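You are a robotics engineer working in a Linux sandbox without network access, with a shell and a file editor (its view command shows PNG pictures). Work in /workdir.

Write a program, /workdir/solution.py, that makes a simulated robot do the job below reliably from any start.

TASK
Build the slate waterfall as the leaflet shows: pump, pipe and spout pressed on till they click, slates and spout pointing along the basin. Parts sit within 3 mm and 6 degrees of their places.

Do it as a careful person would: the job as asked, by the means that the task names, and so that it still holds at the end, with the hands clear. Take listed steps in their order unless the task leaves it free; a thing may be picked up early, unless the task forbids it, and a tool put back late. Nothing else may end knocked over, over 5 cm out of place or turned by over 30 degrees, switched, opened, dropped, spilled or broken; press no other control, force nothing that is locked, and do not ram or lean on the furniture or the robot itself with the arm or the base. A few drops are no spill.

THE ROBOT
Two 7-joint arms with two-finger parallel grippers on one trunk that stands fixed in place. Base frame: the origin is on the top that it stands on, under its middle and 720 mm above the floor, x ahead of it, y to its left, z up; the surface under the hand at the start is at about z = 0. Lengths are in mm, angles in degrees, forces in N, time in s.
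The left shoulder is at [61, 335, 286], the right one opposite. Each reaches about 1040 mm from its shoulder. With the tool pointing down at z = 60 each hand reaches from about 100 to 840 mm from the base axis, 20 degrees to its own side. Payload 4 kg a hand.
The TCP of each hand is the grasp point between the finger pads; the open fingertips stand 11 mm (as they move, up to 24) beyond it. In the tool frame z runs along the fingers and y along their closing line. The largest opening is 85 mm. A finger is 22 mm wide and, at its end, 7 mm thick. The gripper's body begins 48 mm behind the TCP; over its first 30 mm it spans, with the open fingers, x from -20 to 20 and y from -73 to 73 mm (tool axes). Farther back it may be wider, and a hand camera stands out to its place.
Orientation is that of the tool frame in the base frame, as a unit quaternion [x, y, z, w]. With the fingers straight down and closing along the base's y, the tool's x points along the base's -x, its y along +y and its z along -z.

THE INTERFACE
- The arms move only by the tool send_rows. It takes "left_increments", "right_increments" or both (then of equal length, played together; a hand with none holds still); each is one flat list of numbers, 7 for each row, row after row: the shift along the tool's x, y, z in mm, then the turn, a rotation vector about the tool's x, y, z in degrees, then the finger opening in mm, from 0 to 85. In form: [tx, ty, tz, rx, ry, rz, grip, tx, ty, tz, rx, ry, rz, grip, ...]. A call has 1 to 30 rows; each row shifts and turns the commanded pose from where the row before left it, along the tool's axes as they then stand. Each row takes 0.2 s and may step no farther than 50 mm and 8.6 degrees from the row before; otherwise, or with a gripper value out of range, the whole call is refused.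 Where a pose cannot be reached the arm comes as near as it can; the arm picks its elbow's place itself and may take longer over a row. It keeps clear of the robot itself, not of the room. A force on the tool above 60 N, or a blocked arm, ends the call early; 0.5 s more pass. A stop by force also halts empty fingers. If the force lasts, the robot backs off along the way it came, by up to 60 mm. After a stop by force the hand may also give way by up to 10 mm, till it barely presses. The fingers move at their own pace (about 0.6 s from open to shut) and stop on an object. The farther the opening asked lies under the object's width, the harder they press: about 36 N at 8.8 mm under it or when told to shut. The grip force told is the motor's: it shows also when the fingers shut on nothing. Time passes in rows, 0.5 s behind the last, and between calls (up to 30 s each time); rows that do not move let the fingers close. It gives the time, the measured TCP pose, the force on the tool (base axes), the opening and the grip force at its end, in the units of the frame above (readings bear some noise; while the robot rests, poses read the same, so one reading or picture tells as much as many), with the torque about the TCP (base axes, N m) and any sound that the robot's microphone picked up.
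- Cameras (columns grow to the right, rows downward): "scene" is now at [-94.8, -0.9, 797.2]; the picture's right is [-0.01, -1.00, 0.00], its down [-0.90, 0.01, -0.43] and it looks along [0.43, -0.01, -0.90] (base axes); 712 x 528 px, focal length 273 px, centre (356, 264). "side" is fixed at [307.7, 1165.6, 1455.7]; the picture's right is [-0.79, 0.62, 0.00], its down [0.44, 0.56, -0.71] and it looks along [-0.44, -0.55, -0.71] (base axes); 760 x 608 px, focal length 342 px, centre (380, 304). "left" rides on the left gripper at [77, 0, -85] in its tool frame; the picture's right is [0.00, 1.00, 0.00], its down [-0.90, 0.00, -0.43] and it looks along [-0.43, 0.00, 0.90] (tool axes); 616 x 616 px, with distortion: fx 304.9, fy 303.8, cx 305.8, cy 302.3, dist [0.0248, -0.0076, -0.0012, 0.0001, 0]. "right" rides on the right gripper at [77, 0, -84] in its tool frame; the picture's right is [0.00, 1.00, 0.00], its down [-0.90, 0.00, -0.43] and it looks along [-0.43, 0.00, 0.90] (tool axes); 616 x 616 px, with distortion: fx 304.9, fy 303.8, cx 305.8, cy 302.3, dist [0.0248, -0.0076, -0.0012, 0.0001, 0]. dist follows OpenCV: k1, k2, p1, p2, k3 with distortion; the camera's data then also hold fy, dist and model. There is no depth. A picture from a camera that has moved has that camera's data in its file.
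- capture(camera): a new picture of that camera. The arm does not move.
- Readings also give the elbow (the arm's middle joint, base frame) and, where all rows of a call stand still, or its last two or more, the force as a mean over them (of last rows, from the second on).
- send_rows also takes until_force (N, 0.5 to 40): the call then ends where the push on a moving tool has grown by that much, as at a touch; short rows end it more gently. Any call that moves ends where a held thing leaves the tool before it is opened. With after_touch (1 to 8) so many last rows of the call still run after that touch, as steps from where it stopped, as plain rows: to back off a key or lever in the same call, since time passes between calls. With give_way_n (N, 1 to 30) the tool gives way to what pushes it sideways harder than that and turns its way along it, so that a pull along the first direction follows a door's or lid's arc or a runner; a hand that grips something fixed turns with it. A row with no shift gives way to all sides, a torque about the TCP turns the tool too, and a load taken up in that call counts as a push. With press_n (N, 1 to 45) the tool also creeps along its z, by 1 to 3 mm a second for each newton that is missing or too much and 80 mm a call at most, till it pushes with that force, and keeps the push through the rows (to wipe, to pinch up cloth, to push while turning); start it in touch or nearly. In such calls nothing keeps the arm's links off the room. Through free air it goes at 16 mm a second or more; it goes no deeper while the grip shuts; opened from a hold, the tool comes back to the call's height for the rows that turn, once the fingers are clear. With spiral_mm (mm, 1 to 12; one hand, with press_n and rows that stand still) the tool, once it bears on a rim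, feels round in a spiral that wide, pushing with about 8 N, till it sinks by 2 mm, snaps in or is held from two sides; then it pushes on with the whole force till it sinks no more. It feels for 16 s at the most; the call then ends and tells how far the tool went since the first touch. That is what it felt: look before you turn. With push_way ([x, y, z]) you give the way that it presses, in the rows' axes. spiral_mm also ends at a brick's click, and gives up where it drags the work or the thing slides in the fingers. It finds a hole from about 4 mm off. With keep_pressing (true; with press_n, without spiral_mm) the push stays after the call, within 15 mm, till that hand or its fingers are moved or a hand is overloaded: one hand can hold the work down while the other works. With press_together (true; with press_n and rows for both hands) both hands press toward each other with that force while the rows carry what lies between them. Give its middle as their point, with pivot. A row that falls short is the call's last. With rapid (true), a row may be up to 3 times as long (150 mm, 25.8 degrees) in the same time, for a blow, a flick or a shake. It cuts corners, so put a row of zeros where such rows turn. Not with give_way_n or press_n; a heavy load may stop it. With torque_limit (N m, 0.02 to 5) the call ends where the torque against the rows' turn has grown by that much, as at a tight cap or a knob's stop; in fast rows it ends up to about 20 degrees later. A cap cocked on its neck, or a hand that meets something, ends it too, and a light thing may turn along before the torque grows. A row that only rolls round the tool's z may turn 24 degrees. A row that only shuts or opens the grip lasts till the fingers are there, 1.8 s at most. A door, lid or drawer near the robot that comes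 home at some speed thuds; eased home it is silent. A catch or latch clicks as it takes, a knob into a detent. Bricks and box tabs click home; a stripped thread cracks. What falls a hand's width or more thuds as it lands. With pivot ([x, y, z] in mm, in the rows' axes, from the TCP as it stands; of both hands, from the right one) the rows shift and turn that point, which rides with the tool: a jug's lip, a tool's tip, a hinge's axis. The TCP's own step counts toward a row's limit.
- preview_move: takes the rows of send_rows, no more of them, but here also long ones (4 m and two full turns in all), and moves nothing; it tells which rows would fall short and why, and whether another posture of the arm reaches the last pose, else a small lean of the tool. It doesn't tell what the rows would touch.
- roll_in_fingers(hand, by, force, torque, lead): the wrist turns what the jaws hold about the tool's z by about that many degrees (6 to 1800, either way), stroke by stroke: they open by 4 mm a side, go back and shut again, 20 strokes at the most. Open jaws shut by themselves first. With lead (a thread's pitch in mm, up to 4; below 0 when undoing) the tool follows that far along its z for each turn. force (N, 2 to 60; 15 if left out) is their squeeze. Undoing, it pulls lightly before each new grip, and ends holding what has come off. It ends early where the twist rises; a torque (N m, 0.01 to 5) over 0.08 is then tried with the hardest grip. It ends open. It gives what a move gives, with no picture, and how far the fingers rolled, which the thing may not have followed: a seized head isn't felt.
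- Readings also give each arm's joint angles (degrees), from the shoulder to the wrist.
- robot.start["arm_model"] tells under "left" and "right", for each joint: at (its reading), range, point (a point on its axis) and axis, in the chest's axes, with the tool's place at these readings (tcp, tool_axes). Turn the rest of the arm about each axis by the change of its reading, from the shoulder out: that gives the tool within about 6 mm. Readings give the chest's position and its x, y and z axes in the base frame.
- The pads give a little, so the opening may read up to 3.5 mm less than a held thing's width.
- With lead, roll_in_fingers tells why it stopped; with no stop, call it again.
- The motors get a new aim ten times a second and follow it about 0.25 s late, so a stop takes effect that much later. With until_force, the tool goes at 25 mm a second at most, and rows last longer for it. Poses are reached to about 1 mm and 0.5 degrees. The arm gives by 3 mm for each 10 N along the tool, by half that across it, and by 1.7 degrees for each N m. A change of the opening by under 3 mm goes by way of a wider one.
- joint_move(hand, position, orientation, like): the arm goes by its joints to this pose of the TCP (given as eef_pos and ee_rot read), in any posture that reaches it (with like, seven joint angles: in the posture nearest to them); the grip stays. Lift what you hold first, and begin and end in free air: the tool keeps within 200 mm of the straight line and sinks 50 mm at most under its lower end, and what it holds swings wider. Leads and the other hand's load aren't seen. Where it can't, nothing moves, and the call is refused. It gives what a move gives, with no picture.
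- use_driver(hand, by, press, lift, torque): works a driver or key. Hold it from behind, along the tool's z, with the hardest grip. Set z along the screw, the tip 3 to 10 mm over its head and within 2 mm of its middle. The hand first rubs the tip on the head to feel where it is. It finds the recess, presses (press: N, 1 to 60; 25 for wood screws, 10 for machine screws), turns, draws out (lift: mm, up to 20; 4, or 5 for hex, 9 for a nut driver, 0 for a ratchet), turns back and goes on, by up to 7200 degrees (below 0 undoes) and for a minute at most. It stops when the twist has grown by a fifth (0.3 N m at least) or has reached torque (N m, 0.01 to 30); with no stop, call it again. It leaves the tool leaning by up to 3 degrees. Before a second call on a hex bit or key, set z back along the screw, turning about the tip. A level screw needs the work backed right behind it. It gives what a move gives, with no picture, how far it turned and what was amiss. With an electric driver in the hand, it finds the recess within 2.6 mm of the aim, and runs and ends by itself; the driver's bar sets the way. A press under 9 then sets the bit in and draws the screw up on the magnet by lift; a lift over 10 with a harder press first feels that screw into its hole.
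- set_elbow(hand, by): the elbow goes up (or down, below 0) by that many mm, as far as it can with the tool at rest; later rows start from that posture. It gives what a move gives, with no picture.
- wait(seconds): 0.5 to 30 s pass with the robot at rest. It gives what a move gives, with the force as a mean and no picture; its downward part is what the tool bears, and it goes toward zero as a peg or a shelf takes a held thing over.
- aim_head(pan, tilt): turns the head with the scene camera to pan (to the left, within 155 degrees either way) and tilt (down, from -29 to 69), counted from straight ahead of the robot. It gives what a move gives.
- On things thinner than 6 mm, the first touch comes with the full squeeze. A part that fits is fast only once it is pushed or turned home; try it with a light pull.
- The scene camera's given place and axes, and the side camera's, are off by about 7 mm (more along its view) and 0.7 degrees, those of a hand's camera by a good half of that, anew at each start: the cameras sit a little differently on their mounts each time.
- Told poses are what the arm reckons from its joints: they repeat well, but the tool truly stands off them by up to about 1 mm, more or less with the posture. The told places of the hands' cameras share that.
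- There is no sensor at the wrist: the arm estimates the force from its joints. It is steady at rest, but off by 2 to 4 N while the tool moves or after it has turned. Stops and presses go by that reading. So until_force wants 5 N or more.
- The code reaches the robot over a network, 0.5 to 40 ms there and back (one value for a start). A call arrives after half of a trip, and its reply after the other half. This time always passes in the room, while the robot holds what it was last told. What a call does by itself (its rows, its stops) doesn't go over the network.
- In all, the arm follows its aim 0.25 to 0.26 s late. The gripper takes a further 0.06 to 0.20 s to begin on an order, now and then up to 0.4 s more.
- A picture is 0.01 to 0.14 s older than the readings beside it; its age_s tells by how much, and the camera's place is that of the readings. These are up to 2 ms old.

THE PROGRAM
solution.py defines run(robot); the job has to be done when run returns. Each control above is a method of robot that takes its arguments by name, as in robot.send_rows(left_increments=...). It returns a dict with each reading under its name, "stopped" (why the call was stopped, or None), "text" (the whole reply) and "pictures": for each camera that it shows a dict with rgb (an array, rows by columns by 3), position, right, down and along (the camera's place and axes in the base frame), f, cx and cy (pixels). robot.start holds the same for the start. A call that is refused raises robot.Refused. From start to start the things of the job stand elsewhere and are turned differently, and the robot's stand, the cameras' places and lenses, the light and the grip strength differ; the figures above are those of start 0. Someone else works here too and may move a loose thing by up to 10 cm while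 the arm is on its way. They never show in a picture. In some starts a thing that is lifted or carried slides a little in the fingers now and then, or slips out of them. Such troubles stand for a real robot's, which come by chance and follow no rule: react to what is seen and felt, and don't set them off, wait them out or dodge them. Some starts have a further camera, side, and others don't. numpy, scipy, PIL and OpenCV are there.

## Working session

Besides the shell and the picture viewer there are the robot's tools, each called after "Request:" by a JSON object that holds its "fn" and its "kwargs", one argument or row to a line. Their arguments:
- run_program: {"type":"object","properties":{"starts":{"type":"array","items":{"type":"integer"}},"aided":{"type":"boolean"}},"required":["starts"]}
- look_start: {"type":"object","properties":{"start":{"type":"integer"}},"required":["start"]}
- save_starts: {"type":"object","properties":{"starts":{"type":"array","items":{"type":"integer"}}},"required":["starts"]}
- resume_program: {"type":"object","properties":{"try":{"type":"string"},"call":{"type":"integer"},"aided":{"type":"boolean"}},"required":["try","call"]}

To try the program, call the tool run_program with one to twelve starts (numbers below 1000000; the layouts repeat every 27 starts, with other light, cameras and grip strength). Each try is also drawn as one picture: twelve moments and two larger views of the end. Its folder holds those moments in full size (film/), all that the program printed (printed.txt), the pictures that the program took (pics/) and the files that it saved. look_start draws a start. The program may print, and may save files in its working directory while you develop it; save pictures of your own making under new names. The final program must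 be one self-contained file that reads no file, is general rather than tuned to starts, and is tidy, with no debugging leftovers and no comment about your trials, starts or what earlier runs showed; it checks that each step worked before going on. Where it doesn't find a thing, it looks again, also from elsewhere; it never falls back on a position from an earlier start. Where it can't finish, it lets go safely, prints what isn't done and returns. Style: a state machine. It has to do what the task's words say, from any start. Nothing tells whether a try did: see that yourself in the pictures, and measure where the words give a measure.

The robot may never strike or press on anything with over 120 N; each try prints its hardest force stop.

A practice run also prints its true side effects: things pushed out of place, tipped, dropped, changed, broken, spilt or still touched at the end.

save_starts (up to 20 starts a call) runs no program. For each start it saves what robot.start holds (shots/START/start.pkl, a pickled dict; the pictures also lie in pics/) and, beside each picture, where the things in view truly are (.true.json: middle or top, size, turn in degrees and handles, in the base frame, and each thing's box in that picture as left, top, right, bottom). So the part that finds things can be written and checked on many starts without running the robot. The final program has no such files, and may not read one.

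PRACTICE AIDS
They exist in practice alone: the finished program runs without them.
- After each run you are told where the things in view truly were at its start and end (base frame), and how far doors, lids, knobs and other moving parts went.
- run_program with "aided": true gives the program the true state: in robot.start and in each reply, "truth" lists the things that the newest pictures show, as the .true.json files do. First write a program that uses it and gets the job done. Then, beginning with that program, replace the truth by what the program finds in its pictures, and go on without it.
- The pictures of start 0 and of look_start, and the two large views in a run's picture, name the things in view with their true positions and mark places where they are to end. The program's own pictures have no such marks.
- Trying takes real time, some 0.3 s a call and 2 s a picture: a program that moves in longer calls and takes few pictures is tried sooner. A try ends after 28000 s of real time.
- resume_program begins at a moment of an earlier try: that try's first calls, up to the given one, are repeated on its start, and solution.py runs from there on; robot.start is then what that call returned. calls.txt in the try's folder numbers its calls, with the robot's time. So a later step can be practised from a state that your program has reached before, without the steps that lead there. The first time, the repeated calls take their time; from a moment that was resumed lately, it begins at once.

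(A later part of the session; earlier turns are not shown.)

View /tmp/a.png

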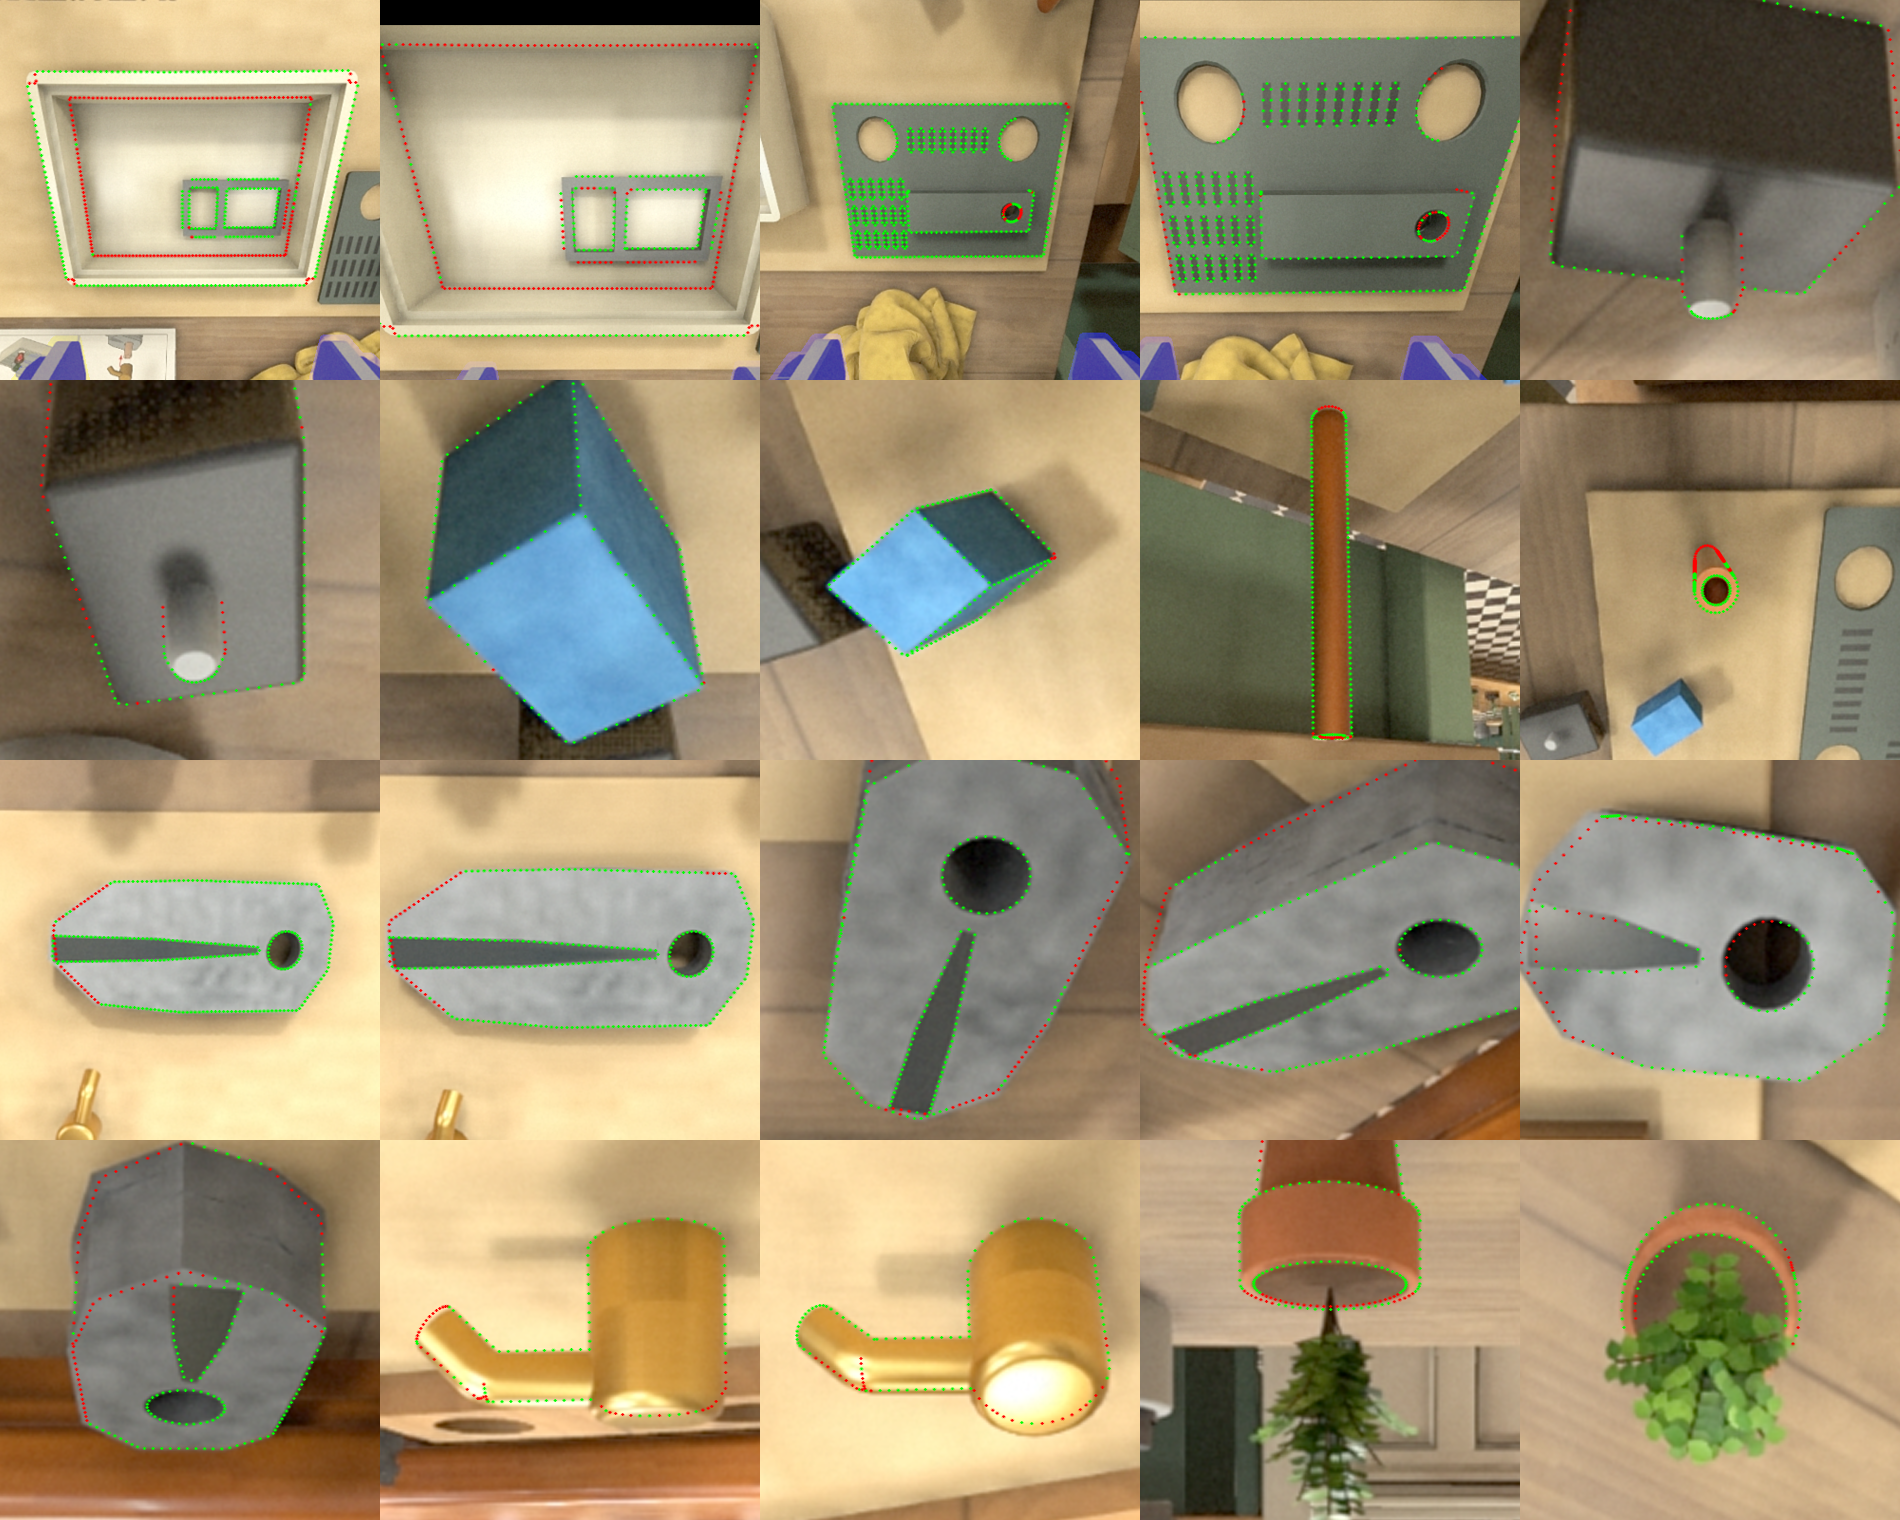

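```bash
cd /workdir && ls && ls src dev runs && wc -l src/*.py
```

```text
dev
dump.py
dump2.py
pics
runs
shots
solution.py
src
start0
dev:
ba.py
col.py
common.py
exp3.py
explore2.py
fake.py
g1.py
mont.py
mount1.pkl
o0.py
o1.py
o2.py
o3.py
truthpose.py
xlib.py

runs:
003_start1
004_start1
005_start1
006_start19

src:
00_head.py
10_geom.py
20_shapes.py
25_parts.py
30_camera.py
35_fit.py
40_kin.py
50_arm.py
60_plan.py
   19 src/00_head.py
   78 src/10_geom.py
  118 src/20_shapes.py
  167 src/25_parts.py
  117 src/30_camera.py
  174 src/35_fit.py
  138 src/40_kin.py
  185 src/50_arm.py
   85 src/60_plan.py
 1081 total
```

```bash
cd /workdir && cat src/00_head.py src/10_geom.py src/20_shapes.py src/25_parts.py
```

```text
"""Builds the slate waterfall of the leaflet with a two-armed robot.

Lengths are in mm, angles in degrees, poses are 4 x 4 matrices in the robot's base frame.
"""
import itertools
from dataclasses import dataclass, field
from functools import cached_property

import cv2
import numpy as np
from scipy import ndimage
from scipy.sparse.csgraph import dijkstra
from scipy.spatial import ConvexHull
from scipy.spatial.transform import Rotation

HANDS = ("left", "right")
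X_AXIS, Y_AXIS, Z_AXIS = np.eye(3)


# ---------------------------------------------------------------- poses

def shift(x=0.0, y=0.0, z=0.0):
    pose = np.eye(4)
    pose[:3, 3] = x, y, z
    return pose


def turn(axis, degrees):
    pose = np.eye(4)
    pose[:3, :3] = cv2.Rodrigues(unit(axis) * np.radians(degrees))[0]
    return pose


def twist(step):
    """The pose made of a shift and a rotation vector (degrees), six numbers in all."""
    pose = shift(*step[:3])
    pose[:3, :3] = cv2.Rodrigues(np.radians(np.asarray(step[3:6], float)))[0]
    return pose


def turn_vector(pose):
    return np.degrees(Rotation.from_matrix(pose[:3, :3]).as_rotvec())


def inverse(pose):
    return np.linalg.inv(pose)


def carry(pose, points):
    return np.asarray(points, float) @ pose[:3, :3].T + pose[:3, 3]


def unit(vector):
    vector = np.asarray(vector, float)
    return vector / np.maximum(np.linalg.norm(vector, axis=-1, keepdims=True), 1e-12)


def length(vector):
    return np.linalg.norm(vector, axis=-1)


def angle_between(a, b):
    return float(np.degrees(np.arccos(np.clip(unit(a) @ unit(b), -1, 1))))


def heading(vector):
    return float(np.degrees(np.arctan2(vector[1], vector[0])))


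def wrap(degrees, period=360.0):
    return (degrees + period / 2) % period - period / 2


def gap(a, b):
    """Distance and angle between two poses."""
    return float(length(a[:3, 3] - b[:3, 3])), float(length(turn_vector(inverse(a) @ b)))


def between(a, b, share):
    pose = a @ twist(np.r_[0, 0, 0, turn_vector(inverse(a) @ b) * share])
    pose[:3, 3] = a[:3, 3] + share * (b[:3, 3] - a[:3, 3])
    return pose


def swing(a, b):
    """The shortest turn that takes direction a to direction b."""
    axis = np.cross(a, b)
    return turn(axis, angle_between(a, b)) if length(axis) > 1e-9 else np.eye(4)


def about(point, rotation):
    return shift(*point) @ rotation @ shift(*-np.asarray(point, float))


TOOL_DOWN = np.diag([-1.0, 1.0, -1.0, 1.0])


# ---------------------------------------------------------------- shapes

def ring(radius, z, x=0.0, y=0.0, sides=32):
    angles = np.linspace(0, 2 * np.pi, sides, endpoint=False)
    return np.c_[x + radius * np.cos(angles), y + radius * np.sin(angles), np.full(sides, float(z))]


def oblong(x0, x1, y0, y1, z):
    return np.array([(x0, y0, z), (x1, y0, z), (x1, y1, z), (x0, y1, z)], float)


def block(x0, x1, y0, y1, z0, z1, bevel=0.0):
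    insets = bevel * (1 - np.eye(3))
    return np.array([corner for dx, dy, dz in insets
                     for corner in itertools.product((x0 + dx, x1 - dx), (y0 + dy, y1 - dy), (z0 + dz, z1 - dz))])


def lathe(*profile):
    return np.vstack([ring(radius, z) for radius, z in profile])


def rod(start, end, radius):
    span = np.subtract(end, start)
    return carry(shift(*start) @ swing(Z_AXIS, span), lathe((radius, 0), (radius, length(span))))


def sphere_points(count):
    z, angle = np.linspace(-1, 1, count + 2)[1:-1], np.arange(count) * np.pi * (3 - np.sqrt(5))
    return np.c_[np.sqrt(1 - z * z) * np.cos(angle), np.sqrt(1 - z * z) * np.sin(angle), z]


SIGHT_LINES = sphere_points(240)
OUTLINE, CREASE, MARK = range(3)


class Shape:
    """Convex solids with holes and dark marks, and the points along their edges that a camera can see.

    Each edge point lies between two faces. It is on the outline where just one of them faces the camera;
    creases and the borders of marks also show where both do.
    """

    def __init__(self, solids, holes=(), marks=(), spacing=2.0, creases_above=np.inf):
        self.solids = [(np.asarray(corners, float), colour) for corners, colour in solids]
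        self.corners = np.vstack([corners for corners, _ in self.solids])
        self.middle = (self.corners.min(axis=0) + self.corners.max(axis=0)) / 2
        self.radius = float(length(self.corners - self.middle).max())
        hulls = [ConvexHull(corners) for corners, _ in self.solids]
        self.planes = [np.unique(hull.equations.round(5), axis=0) for hull in hulls]
        edges = [edge for index, hull in enumerate(hulls) for edge in self.hull_edges(hull, index, creases_above)]
        for loop, face, kind in [(loop, face, OUTLINE) for loop, face in holes] + [(m, Z_AXIS, MARK) for m in marks]:
            for a, b in zip(loop, np.roll(loop, -1, axis=0)):
                inward = unit(np.cross(Z_AXIS, b - a))
                edges.append((a, b, face, face if kind == MARK else inward, inward, kind, 0))
        rows = []
        for a, b, first, second, outward, kind, solid in edges:
            count = max(1, round(length(b - a) / spacing))
            rows += [(*(a + (b - a) * (i + 0.5) / count), *unit(b - a), *first, *second, *outward, kind, solid,
                      length(b - a) / count) for i in range(count)]
        rows = np.array(rows)
        buried = np.zeros(len(rows), bool)
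        for index, planes in enumerate(self.planes):
            depth = (rows[:, :3] @ planes[:, :3].T + planes[:, 3]).max(axis=1)
            buried |= (depth < 0.05) & (rows[:, 16] != index) & (rows[:, 15] != MARK)
        rows = rows[~buried]
        self.points, self.tangents, self.first, self.second, self.outward = np.split(rows[:, :15], 5, axis=1)
        self.kinds, self.solid_of, self.spans = rows[:, 15].astype(int), rows[:, 16].astype(int), rows[:, 17]

    @staticmethod
    def hull_edges(hull, index, creases_above):
        normals = hull.equations[:, :3]
        for face, neighbours in enumerate(hull.neighbors):
            for opposite, other in enumerate(neighbours):
                bend = normals[face] @ normals[other]
                if other > face and bend < 1 - 1e-6:
                    a, b = hull.points[np.delete(hull.simplices[face], opposite)]
                    kind = CREASE if bend < 0.5 and min(a[2], b[2]) > creases_above else OUTLINE
                    yield a, b, normals[face], normals[other], unit(normals[face] + normals[other]), kind, index

    def hides(self, points, eye, grown=0.0):
        """Which of the points (in the shape's frame) the solids hide from the eye."""
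        hidden = np.zeros(len(points), bool)
        for planes in self.planes:
            here = points @ planes[:, :3].T + planes[:, 3] - grown
            there = planes[:, :3] @ eye + planes[:, 3] - grown
            crossing = here / np.where(np.abs(here - there) < 1e-9, 1e-9, here - there)
            enters = np.where(here > 0, np.where(there > 0, 2.0, crossing), 0.0).max(axis=1)
            leaves = np.where((here <= 0) & (there > 0), crossing, 1.0).min(axis=1)
            hidden |= enters < leaves
        return hidden

    def seen_from(self, eye):
        """Indices of the edge points that show from the eye, and which of them are on the outline."""
        sight = eye - self.points
        first, second = (np.sum(sight * normals, axis=1) > 0 for normals in (self.first, self.second))
        index = np.flatnonzero((first != second) | (first & (self.kinds != OUTLINE)))
        index = index[~self.hides(self.points[index], eye, -0.05)]
        return index, (first != second)[index]

    @cached_property
    def outlines(self):
        """For each of SIGHT_LINES: points just inside, well inside and just outside the outline, and their solids."""
        centres = np.array([corners.mean(axis=0) for corners, _ in self.solids])
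        probes, solids = [], []
        for sight in SIGHT_LINES:
            index, outline = self.seen_from(self.middle + 300 * sight)
            index = index[outline]
            across = np.cross(self.tangents[index], sight)
            reach = np.cumsum(self.spans[index] * length(across))
            chosen = np.searchsorted(reach, (np.arange(36) + 0.5) / 36 * reach[-1])
            index, across = index[chosen], unit(across[chosen])
            across *= np.sign(np.sum(across * self.outward[index], axis=1))[:, None]
            points = self.points[index]
            probes.append([points - 2 * across, (points + centres[self.solid_of[index]]) / 2, points + 3 * across])
            solids.append(self.solid_of[index])
        return np.array(probes, np.float32), np.array(solids)


# ---------------------------------------------------------------- the kit

@dataclass(eq=False)
class Grip:
    tool: np.ndarray            # the tool's pose in the part's frame
    width: float
    cost: float
    fits: bool                  # whether the part can be fitted with it, not merely moved


@dataclass(eq=False)
class Part:
    name: str
    shape: Shape
    colour: str
    boxes: list                 # lowest and highest corners of the boxes that enclose it
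    seat: np.ndarray = None     # its place in the basin's frame
    grips: list = field(default_factory=list)
    twins: tuple = (np.eye(4),)  # the turns that leave it looking the same
    entry: float = 0.0          # the height over its seat at which it meets what guides it
    clicks: bool = False
    pose: np.ndarray = None
    fitted: bool = False

    @property
    def round(self):
        return len(self.twins) > 4

    @property
    def middle(self):
        return carry(self.pose, self.shape.middle)

    def obstacles(self, pose=None):
        return [(self.pose if pose is None else pose, low, high) for low, high in self.boxes]

    def balls(self):
        """Balls over the surface of its boxes."""
        balls = []
        for low, high in self.boxes:
            spans = [np.linspace(a + 2, b - 2, int((b - a) / 18) + 2) for a, b in zip(low, high)]
            balls += grid(*spans, 2.5)
        return np.array(balls)


def grid(xs, ys, zs, radius):
    return [(x, y, z, radius) for x in xs for y in ys for z in zs]


def spins(count):
    return tuple(turn(Z_AXIS, 360 * i / count) for i in range(count))


def grips(point, width, depth, headings=(0,), cost=0.0, fits=True, most_lean=60):
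    """Grips on a point that lies `depth` behind the fingertips, leaning about the closing line."""
    return [Grip(shift(*point) @ turn(Z_AXIS, angle) @ turn(Y_AXIS, lean) @ TOOL_DOWN @ shift(z=depth - fingertip(width)),
                 width, cost + (lean / 30) ** 2, fits)
            for angle in headings for lean in range(-most_lean, most_lean + 1, 10)]


PIPE_X, PIPE_Y = -55.0, 18.0
FLOOR, LEDGE, PLINTH, PIPE_TOP = 8.0, 48.0, 71.0, 165.0
POT_HOLES = ((-58.0, -40.0), (62.0, -40.0))


def make_basin():
    walls = [((-97, 66.5, 0), (97, 73, 56)), ((-97, -73, 0), (97, -66.5, 56)),
             ((96.5, -67, 0), (103, 67, 56)), ((-103, -67, 0), (-96.5, 67, 56))]
    ledges = [((-103, 61, 0), (103, 73, LEDGE)), ((-103, -73, 0), (103, -61, LEDGE)),
              ((91, -73, 0), (103, 73, LEDGE)), ((-103, -73, 0), (-91, 73, LEDGE))]
    bars = [(-84.7, -78.7, -6.5, 42.5), (-31.3, -24.6, -6.5, 42.5), (0.6, 6.6, -6.5, 42.5), (-84.7, -24.6, -6.5, 0.3),
            (-84.7, -24.6, 35.7, 42.5), (-24.6, 6.6, -6.5, -0.6), (-24.6, 6.6, 36.6, 42.5)]
    solids = [(block(*np.ravel(wall, "F")), "basin") for wall in walls]
    solids += [(block(*bar, FLOOR, 16), "slate") for bar in bars]
    boxes = walls + ledges + [((-85, -7, 0), (7, 43, 16)), ((-97, -67, 0), (97, 67, FLOOR))]
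    return Part("basin", Shape(solids, spacing=3.5), "basin", boxes)


def make_pump():
    shape = Shape([(block(-23, 23, -17, 17, 0, 27, bevel=1), "pump"), (lathe((4.5, 27), (4.5, 37), (3.3, 40)), "slate")])
    return Part("pump", shape, "pump", [((-23, -17, 0), (23, 17, 27)), ((-5, -5, 27), (5, 5, 40))],
                shift(PIPE_X, PIPE_Y, FLOOR), twins=spins(2), entry=8, clicks=True,
                grips=grips((0, 0, 21), 34, 9) + grips((0, 0, 17), 34, 9, fits=False)
                + grips((0, 0, 17), 46, 9, (90,), 0.5, fits=False))


def make_filter():
    shape = Shape([(block(-12, 12, -18, 18, -17, 17), "filter")], creases_above=-99)
    return Part("filter block", shape, "filter", [((-12, -18, -17), (12, 18, 17))], shift(-12, PIPE_Y, FLOOR + 17),
                twins=spins(2), entry=8,
                grips=grips((0, 0, 8), 36, 10) + grips((0, 0, 3), 36, 8, fits=False)
                + grips((0, 0, 3), 24, 8, (90,), fits=False))


def make_pipe():
    shape = Shape([(lathe((7, 0), (7, 129)), "pipe")], marks=[ring(4.5, 129)])
    return Part("pipe", shape, "pipe", [((-7, -7, 0), (7, 7, 129))], shift(PIPE_X, PIPE_Y, FLOOR + 28),
                grips((0, 0, 100), 14, 17, most_lean=80), spins(24), entry=13, clicks=True)


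def make_grate():
    slots = [(x, -40) for x in range(-29, 35, 9)] + [(x, y) for x in range(45, 91, 9) for y in (0, 24, 48)]
    marks = [oblong(x - 2, x + 2, y - 9, y + 9, 5) for x, y in slots] + [ring(8, 23, PIPE_X, PIPE_Y)]
    holes = [(ring(16.5, z, x, y), face) for x, y in POT_HOLES for z, face in ((5, Z_AXIS), (0, -Z_AXIS))]
    boxes = [((-96, -66, 0), (96, 66, 5)), ((-72, 1, 5), (38, 35, 23))]
    shape = Shape([(block(*np.ravel(box, "F")), "grate") for box in boxes], holes, marks, spacing=4.5)
    return Part("grate", shape, "grate", boxes, shift(z=LEDGE), entry=PIPE_TOP - LEDGE,
                grips=grips((-2, PIPE_Y, 17), 34, 9) + grips((-2, PIPE_Y, 20), 34, 7, cost=1))


def make_slate(name, outline, thickness, wedge_end, level):
    top = np.c_[outline, np.full(len(outline), thickness)]
    bend = (12 + wedge_end) / 2
    wedge = [(12, -1.3), (bend, -4.4), (wedge_end, -5.3), (wedge_end, 5.3), (bend, 4.4), (12, 1.3)]
    marks = [ring(7.9, thickness), np.c_[wedge, np.full(6, thickness)]]
    shape = Shape([(np.vstack([top, top * [1, 1, 0]]), "slate")], marks=marks, creases_above=1)
    low, high = shape.corners.min(axis=0), shape.corners.max(axis=0)
    point, width = (shape.middle[0] - 2, 0, thickness - 6), high[1] - low[1] + 1
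    return Part(name, shape, "slate", [(low, high)], shift(PIPE_X, PIPE_Y, level), entry=PIPE_TOP - level,
                grips=grips(point, width, 9) + grips(point, width, 9, (180,), fits=False))


def make_spout():
    shape = Shape([(lathe((11, 0), (11, 23), (9, 25.5)), "brass"), (rod((0, 0, 20), (28, 0, 20), 4), "brass"),
                   (rod((27, 0, 20.5), (36.5, 0, 11.5), 4), "brass")], spacing=1.5)
    return Part("spout", shape, "brass", [((-11, -11, 0), (11, 11, 26)), ((11, -4, 8), (39, 4, 24))],
                shift(PIPE_X, PIPE_Y, PIPE_TOP - 12), entry=12, clicks=True,
                grips=grips((0, 0, 16), 22, 10, (0, 180)) + grips((0, 0, 16), 22, 10, (-30, 30, 150, 210), 0.5))


def make_fern(name, hole):
    shape = Shape([(lathe((13.5, 0), (16.5, 22)), "pot"), (lathe((19.4, 22), (19.4, 36)), "pot"),
                   (np.vstack([ring(radius, z, sides=8) for radius, z in ((8, 48), (17, 70), (6, 91))]), "leaf")],
                  marks=[ring(16.5, 36)])
    return Part(name, shape, "pot", [((-14, -14, 0), (14, 14, 22)), ((-18, -18, 22), (18, 18, 92))],
                shift(*hole, 27), grips((0, 0, 33), 39, 7), spins(24), entry=22)


def make_kit():
    """The parts in the order of the leaflet."""
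    long_outline = [(-21.4, 8), (-20.7, -11), (-11.5, -26), (43, -27.2), (79.3, -26.3), (106.3, -10.5), (108.6, 4),
                    (87.8, 23.8), (48, 27.2), (-9.7, 26.3)]
    medium_outline = [(-21.5, 8), (-20.5, -11.5), (-10.7, -22.5), (29, -24), (57.8, -23.8), (74.3, -11), (77, 3),
                      (59.3, 19.8), (32, 23.3), (-10.5, 22.7)]
    short_outline = [(-22.6, 8.7), (-20.3, -11), (-11.1, -20), (12, -20.8), (30.9, -20.3), (41.4, -8.7), (44.4, 4),
                     (35.4, 17), (20.4, 21.3), (-9.9, 20.2)]
    return [make_pump(), make_filter(), make_pipe(), make_grate(),
            make_slate("long slate", long_outline, 20, 106.8, PLINTH),
            make_slate("medium slate", medium_outline, 22, 74, PLINTH + 20),
            make_slate("short slate", short_outline, 22, 41.3, PLINTH + 42),
            make_spout(), make_fern("first fern", POT_HOLES[0]), make_fern("second fern", POT_HOLES[1])]


# The board's frame has its origin in the middle of its top, x toward the pot rack and y toward the wall.
BOARD = ((-425, -140, -10), (425, 140, 0))
RACK = ((351, -90, 0), (399, 50, 22))
BENCH = ((-465, -430, -60), (465, 375, -10))
FURNITURE = (BOARD, BENCH, RACK,
             ((282, 82, 0), (294, 94, 13)),              # peg
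             ((-535, 70, 560), (370, 380, 660)),         # shelf overhead
             ((-2000, 370, -700), (2000, 600, 2000)),    # wall
             ((-2000, -330, -700), (-465, 380, 152)),    # counter beside the bench
             ((-2000, -330, 150), (-530, 380, 220)),     # what stands on the counter
             ((468, -1000, -60), (2000, 380, 30)),       # table beside the bench
             ((700, -200, 30), (2000, 380, 250)))        # what stands on the table
LEAFLET_ZONE = (shift(0, 156, -10) @ turn(X_AXIS, -30), (-465, 0, 0), (465, 200, 310))
```

```bash
cd /workdir && cat src/30_camera.py src/35_fit.py
```

```text
# ---------------------------------------------------------------- pictures

# Colours relative to the board's, as log(red / green), log(green / blue) and log(green): mean and spread.
PALETTE = (("board", (0.00, 0.01, -0.1), (0.03, 0.05, 0.35)),
           ("bench", (0.035, -0.08, -0.6), (0.03, 0.045, 0.42)),
           ("rack", (0.17, 0.16, -0.4), (0.045, 0.06, 0.35)),
           ("table", (0.49, 0.50, -0.85), (0.05, 0.17, 0.35)),
           ("basin", (-0.14, -0.19, 0.0), (0.035, 0.06, 0.35)),
           ("basin", (-0.09, -0.10, -0.35), (0.025, 0.06, 0.3)),
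           ("grate", (-0.26, -0.24, -0.8), (0.03, 0.05, 0.5)),
           ("slate", (-0.235, -0.37, -0.45), (0.035, 0.045, 0.35)),
           ("slate", (-0.21, -0.31, -1.2), (0.05, 0.09, 0.5)),
           ("pump", (-0.17, -0.32, -1.2), (0.04, 0.06, 0.4)),
           ("pump", (-0.07, -0.13, -2.0), (0.08, 0.15, 0.42)),
           ("filter", (-0.80, -0.70, -0.5), (0.15, 0.15, 0.6)),
           ("brass", (0.03, 0.32, 0.0), (0.06, 0.11, 0.3)),
           ("brass", (0.12, 0.52, -0.4), (0.05, 0.13, 0.45)),
           ("brass", (0.25, 0.95, -0.8), (0.08, 0.3, 0.5)),
           ("pot", (0.44, 0.15, -0.9), (0.09, 0.09, 0.5)),
           ("pot", (0.18, 0.02, -1.2), (0.05, 0.07, 0.4)),
           ("pipe", (0.60, 0.75, -1.2), (0.07, 0.25, 0.5)),
           ("pipe", (0.47, 0.38, -0.6), (0.1, 0.17, 0.45)),
           ("leaf", (-0.50, 0.75, -0.8), (0.17, 0.4, 0.7)))
BOARD_COLOUR = np.log([195.0, 158.0, 108.0])
TO_TONES = np.array([[1, 0, 0], [-1, 1, 1], [0, -1, 0]], np.float32)


class Mount:
    """How a camera truly sits relative to its told place, and how it renders the board's colour."""

    def __init__(self):
        self.error = np.eye(4)
        self.white = BOARD_COLOUR


class View:
    """One picture with its camera."""

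    def __init__(self, picture, mount):
        self.rgb = np.asarray(picture["rgb"], np.uint8)
        self.height, self.width = self.rgb.shape[:2]
        self.mount = mount
        self.told = shift(*picture["position"])
        axes = np.array([picture["right"], picture["down"], picture["along"]], float).T
        self.told[:3, :3] = Rotation.from_matrix(axes).as_matrix()
        self.focal = np.array([picture["f"], picture.get("fy", picture["f"])], float)
        self.centre = np.array([picture["cx"], picture["cy"]], float)
        self.distortion = np.array(picture.get("dist", np.zeros(5)), float)
        self.blocked = np.zeros(self.rgb.shape[:2], np.uint8)
        self.shares = None

    def log_colours(self):
        return np.log(cv2.GaussianBlur(self.rgb.astype(np.float32), (0, 0), 0.7) + 4)

    def share(self, colour):
        """For each pixel, how likely it is to show that colour, from 0 to 255."""
        if self.shares is None:
            logs = self.log_colours()
            tones = np.moveaxis((logs - self.mount.white.astype(np.float32)) @ TO_TONES, -1, 0).copy()
            red, green, blue = np.moveaxis(1.5 * np.exp(-2 * logs), -1, 0)
            grain, likelihood = (red + green, green + blue, green), {}
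            for name, means, spreads in PALETTE:
                variances = [noise + spread ** 2 for noise, spread in zip(grain, spreads)]
                distance = sum((tone - mean) ** 2 / variance for tone, mean, variance in zip(tones, means, variances))
                density = (1 + distance / 10) ** -6.5 / np.sqrt(variances[0] * variances[1] * variances[2])
                likelihood[name] = likelihood.get(name, 0) + density
            total = sum(likelihood.values()) + 0.02
            self.shares = {name: (255 * density / total).astype(np.uint8) for name, density in likelihood.items()}
        return self.shares[colour]

    def cover(self, corners, border=2):
        """Marks the part of the picture that a convex body in front of everything else takes up."""
        local = carry(inverse(self.pose), corners)
        outline = cv2.convexHull(self.pixels(local).round().astype(np.int32))
        cv2.fillConvexPoly(self.blocked, outline, 1)
        cv2.polylines(self.blocked, [outline], True, 1, 2 * border + 1)

    @property
    def pose(self):
        return self.told @ self.mount.error

    @property
    def eye(self):
        return self.pose[:3, 3]

    def pixels(self, local):
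        flat = np.clip(local[..., :2] / np.maximum(local[..., 2:], 1.0), -20, 20)
        x, y = np.moveaxis(np.clip(flat, -1.5, 1.5), -1, 0)
        k1, k2, p1, p2, k3 = self.distortion
        r2 = np.minimum(x * x + y * y, 2.5)
        radial = 1 + r2 * (k1 + r2 * (k2 + r2 * k3))
        skew = np.stack([2 * p1 * x * y + p2 * (r2 + 2 * x * x), p1 * (r2 + 2 * y * y) + 2 * p2 * x * y], axis=-1)
        return (flat * radial[..., None] + skew) * self.focal + self.centre

    def project(self, points):
        return self.pixels(carry(inverse(self.pose), points))

    def rays(self, pixels):
        flat = (np.asarray(pixels, float).reshape(-1, 1, 2) - self.centre) / self.focal
        flat = cv2.undistortPoints(flat, np.eye(3), self.distortion)[:, 0]
        return unit(np.c_[flat, np.ones(len(flat))] @ self.pose[:3, :3].T)

    def on_level(self, pixels, z):
        rays = self.rays(pixels)
        return self.eye + rays * ((z - self.eye[2]) / np.minimum(rays[:, 2:], -1e-3))

    def shows(self, pixels, border=3):
        column, row = np.moveaxis(np.round(pixels).astype(int), -1, 0)
        inside = (column >= border) & (column < self.width - border) & (row >= border) & (row < self.height - border)
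        return inside & (self.blocked[row.clip(0, self.height - 1), column.clip(0, self.width - 1)] == 0)


def sample(image, pixels):
    pixels = pixels.astype(np.float32)
    return cv2.remap(image, pixels[..., 0], pixels[..., 1], cv2.INTER_LINEAR, borderMode=cv2.BORDER_REPLICATE)


# ---------------------------------------------------------------- fitting shapes to pictures

@dataclass
class Matches:
    """Edge points of a shape in one picture, each with the picture's edge nearest to it."""
    local: np.ndarray           # the points in the camera's frame
    slope: np.ndarray           # pixels that a point moves across its edge for each mm along the camera's axes
    offset: np.ndarray          # pixels from the point to the picture's edge
    quality: np.ndarray
    weight: np.ndarray

    def trust(self, tolerance):
        return self.weight * self.quality * np.clip(1 - (self.offset / tolerance) ** 2, 0, 1) ** 2

    def jacobian(self, frame):
        """Change of the points' places with a small twist of the shape in a frame (given in the camera's)."""
        slope, points = self.slope @ frame[:3, :3], carry(inverse(frame), self.local)
        return np.c_[slope, np.radians(np.cross(points, slope))]


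@dataclass
class Fit:
    pose: np.ndarray
    score: float                # the share of the expected edges that the pictures show
    extent: float               # how many pixels of edge were expected


def match_edges(shape, pose, view, reach, others=()):
    """Looks for the shape's edges within `reach` pixels of where the pose puts them."""
    relative = inverse(view.pose) @ pose
    index, outline = shape.seen_from(inverse(relative)[:3, 3])
    local = carry(relative, shape.points[index])
    colours = np.array([colour for _, colour in shape.solids])[shape.solid_of[index]]
    keep = view.shows(view.pixels(local)) & (local[:, 2] > 25) & (colours != "leaf")
    for other, other_pose in others:
        into = inverse(other_pose) @ view.pose
        keep[keep] = ~other.hides(carry(into, local[keep]), into[:3, 3], 0.7)
    if keep.sum() < 3:
        return None
    index, outline, local, colours = index[keep], outline[keep], local[keep], colours[keep]
    pixels = view.pixels(local)
    motion = np.stack([view.pixels(local + 0.1 * axis) - pixels for axis in np.eye(3)], axis=-1) / 0.1
    along = np.einsum("nij,nj->ni", motion, shape.tangents[index] @ relative[:3, :3].T)
    across = unit(along[:, ::-1] * [1, -1])
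    across *= np.sign(np.einsum("ni,nij,nj->n", across, motion, shape.outward[index] @ relative[:3, :3].T))[:, None]

    steps = np.arange(-reach - 3, reach + 3.1, 0.5)
    spots = pixels[:, None] + steps[:, None] * across[:, None]
    profile = np.mean([sample(view.rgb, spots + side * unit(along)[:, None]) for side in (-1.2, 0, 1.2)], axis=0)
    change = ndimage.gaussian_filter1d(profile, 1.4, axis=1, order=1) * 2
    steep = length(change)
    contrast = length(change / (ndimage.uniform_filter1d(profile, 7, axis=1) + 20))
    quality = contrast ** 2 / (contrast ** 2 + 0.05 ** 2)
    share = np.zeros_like(steep)
    for colour in set(colours):
        share[colours == colour] = sample(view.share(colour), spots[colours == colour]) / 255
    inside, outside = np.roll(share, 4, axis=1), np.roll(share, -5, axis=1)
    own = np.clip(2.5 * np.maximum(inside, np.roll(share, 6, axis=1)), 0, 1)
    quality *= 0.35 + 0.65 * own
    merit = quality * np.sqrt(contrast) * (1 - 0.6 * outside * outline[:, None]) * np.exp(-(steps / reach) ** 2)
    merit *= (steep >= np.roll(steep, 1, axis=1)) & (steep > np.roll(steep, -1, axis=1)) & (np.abs(steps) <= reach)
    rows, best = np.arange(len(index)), merit.argmax(axis=1)
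    before, peak, after = (steep[rows, best + k] for k in (-1, 0, 1))
    offset = steps[best] + 0.25 * np.clip((after - before) / np.maximum(2 * peak - before - after, 1e-6), -1, 1)
    return Matches(local, np.einsum("ni,nij->nj", across, motion), offset, quality[rows, best] * (merit[rows, best] > 0),
                   shape.spans[index] * length(along))


def fit_edges(shape, pose, views, reaches=(6, 4, 3, 2, 2), others=(), frame=None, spread=(30,) * 6, expected=None):
    """Moves the pose till the shape's edges lie on those of the pictures.

    It is held to the expected pose (or the given one) by `spread`: mm along and degrees about the frame's axes.
    """
    frame = shift(*carry(pose, shape.middle)) if frame is None else frame
    expected = pose if expected is None else expected
    stiffness = np.diag(np.asarray(spread, float) ** -2.0)
    for reach in (*reaches, None):
        found = [(view, match_edges(shape, pose, view, reach or 2, others)) for view in views]
        found = [(view, matches) for view, matches in found if matches is not None]
        if reach is None or not found:
            extent = sum(matches.weight.sum() for _, matches in found)
            return Fit(pose, sum(matches.trust(2.5).sum() for _, matches in found) / max(extent, 1), extent)
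        jacobian = np.vstack([matches.jacobian(inverse(view.pose) @ frame) for view, matches in found])
        offset = np.concatenate([matches.offset for _, matches in found])
        weight = np.concatenate([matches.weight * matches.quality for _, matches in found])
        drift = inverse(frame) @ pose @ inverse(expected) @ frame
        step = robust_step(jacobian, offset, weight, reach, stiffness, np.r_[drift[:3, 3], turn_vector(drift)])
        pose = frame @ twist(step) @ inverse(frame) @ pose


def robust_step(jacobian, offset, weight, reach, stiffness, drift):
    """The step that best explains the offsets, with stray ones left out."""
    step = np.zeros(len(drift))
    for scale in np.geomspace(reach, max(0.5, reach / 5), 5):
        trust = 0.3 * weight / (1 + ((offset - jacobian @ step) / scale) ** 2) ** 1.5
        step = np.linalg.solve(jacobian.T * trust @ jacobian + stiffness, jacobian.T @ (trust * offset) - stiffness @ drift)
    return step


def calibrate(shape, pose, views, mount, others=(), reaches=(4, 3, 2, 2)):
    """Fits a level shape and the mount of the camera together; gives the shape's pose."""
    stiffness = np.diag(np.array([50, 50, 50, 0.05, 0.05, 20, 6, 6, 12, 1, 1, 1]) ** -2.0)
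    for reach in reaches:
        frame = shift(*carry(pose, shape.middle))
        found = [(view, match_edges(shape, pose, view, reach, others)) for view in views]
        found = [(view, matches) for view, matches in found if matches is not None]
        jacobian = np.vstack([np.c_[matches.jacobian(inverse(view.pose) @ frame), -matches.jacobian(np.eye(4))]
                              for view, matches in found])
        offset = np.concatenate([matches.offset for _, matches in found])
        weight = np.concatenate([matches.weight * matches.quality for _, matches in found])
        drift = np.r_[0, 0, 0, turn_vector(swing(Z_AXIS, pose[:3, 2])), mount.error[:3, 3], turn_vector(mount.error)]
        step = robust_step(jacobian, offset, weight / 20, 2 * reach, stiffness, drift)
        pose = frame @ twist(step[:6]) @ inverse(frame) @ pose
        mount.error = mount.error @ twist(step[6:])
    return pose


class Silhouettes:
    """Scores poses of a shape by how well its colours fill its outline in the pictures, and nothing beyond it."""

    def __init__(self, shape, views, blur):
        self.shape, self.views, self.maps = shape, views, []
        for view in views:
            maps = np.array([view.share(colour) for _, colour in shape.solids], np.float32) / 255
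            maps = np.minimum(1.6 * np.concatenate([maps, maps.max(axis=0, keepdims=True)]), 1)
            maps[:, view.blocked > 0] = 0.3
            maps = np.array([cv2.GaussianBlur(layer, (0, 0), blur) for layer in maps])
            maps[:, [0, -1]] = maps[:, :, [0, -1]] = 0.3
            self.maps.append(maps)

    def score(self, poses):
        probes, solids = self.shape.outlines
        total = np.zeros(len(poses))
        for view, maps in zip(self.views, self.maps):
            relative = (inverse(view.pose) @ poses).astype(np.float32)
            eye = -np.einsum("nji,nj->ni", relative[:, :3, :3], relative[:, :3, 3])
            sight = ((eye - self.shape.middle) @ SIGHT_LINES.T).argmax(axis=1)
            local = probes[sight].reshape(len(poses), -1, 3) @ relative[:, :3, :3].transpose(0, 2, 1)
            pixels = view.pixels(local + relative[:, None, :3, 3]).round().astype(int).reshape(len(poses), 3, -1, 2)
            column, row = pixels[..., 0].clip(0, view.width - 1), pixels[..., 1].clip(0, view.height - 1)
            inside = maps[solids[sight][:, None], row[:, :2], column[:, :2]].mean(axis=(1, 2))
            total += inside - maps[-1, row[:, 2], column[:, 2]].mean(axis=1)
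        return total / len(self.views)


def search_poses(shape, views, point, turns, scatter, rng, keep=5):
    """Likely poses of the shape with its middle near the point, beginning from the given turns."""
    def poses_of(rotations, middles):
        poses = np.tile(np.eye(4), (len(middles), 1, 1))
        poses[:, :3, :3], poses[:, :3, 3] = rotations, middles - rotations @ shape.middle
        return poses

    coarse, fine = Silhouettes(shape, views, 3.5), Silhouettes(shape, views, 1.2)
    rotations, middles = np.array(turns)[:, :3, :3], np.tile(point, (len(turns), 1))
    stages = [(coarse, scatter, 3, 96), (coarse, scatter / 2, 6, 64), (coarse, 5, 9, 48), (coarse, 4, 9, 32),
              (coarse, 3, 7, 24), (fine, 2, 6, 24), (fine, 2, 5, 20), (fine, 1.2, 3, 16), (fine, 0.8, 2, 16)]
    for silhouettes, step, angle, survivors in stages:
        count = len(middles)
        brood = max(12, 1000 // count)
        vary = (np.arange(count * brood) % brood > 0)[:, None]
        wobble = Rotation.from_rotvec(rng.normal(0, angle, (count * brood, 3)) * vary, degrees=True).as_matrix()
        rotations = wobble @ np.repeat(rotations, brood, axis=0)
        middles = np.repeat(middles, brood, axis=0) + rng.normal(0, step, (count * brood, 3)) * vary * [1, 1, 0.7]
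        scores = silhouettes.score(poses_of(rotations, middles))
        best = np.arange(count) * brood + scores.reshape(count, brood).argmax(axis=1)
        best = best[np.argsort(-scores[best])[:survivors]]
        rotations, middles = rotations[best], middles[best]
    distinct = []
    for pose in poses_of(rotations, middles):
        if all(gap(pose, other)[1] > 20 for other in distinct):
            distinct.append(pose)
    return distinct[:keep], fine
```

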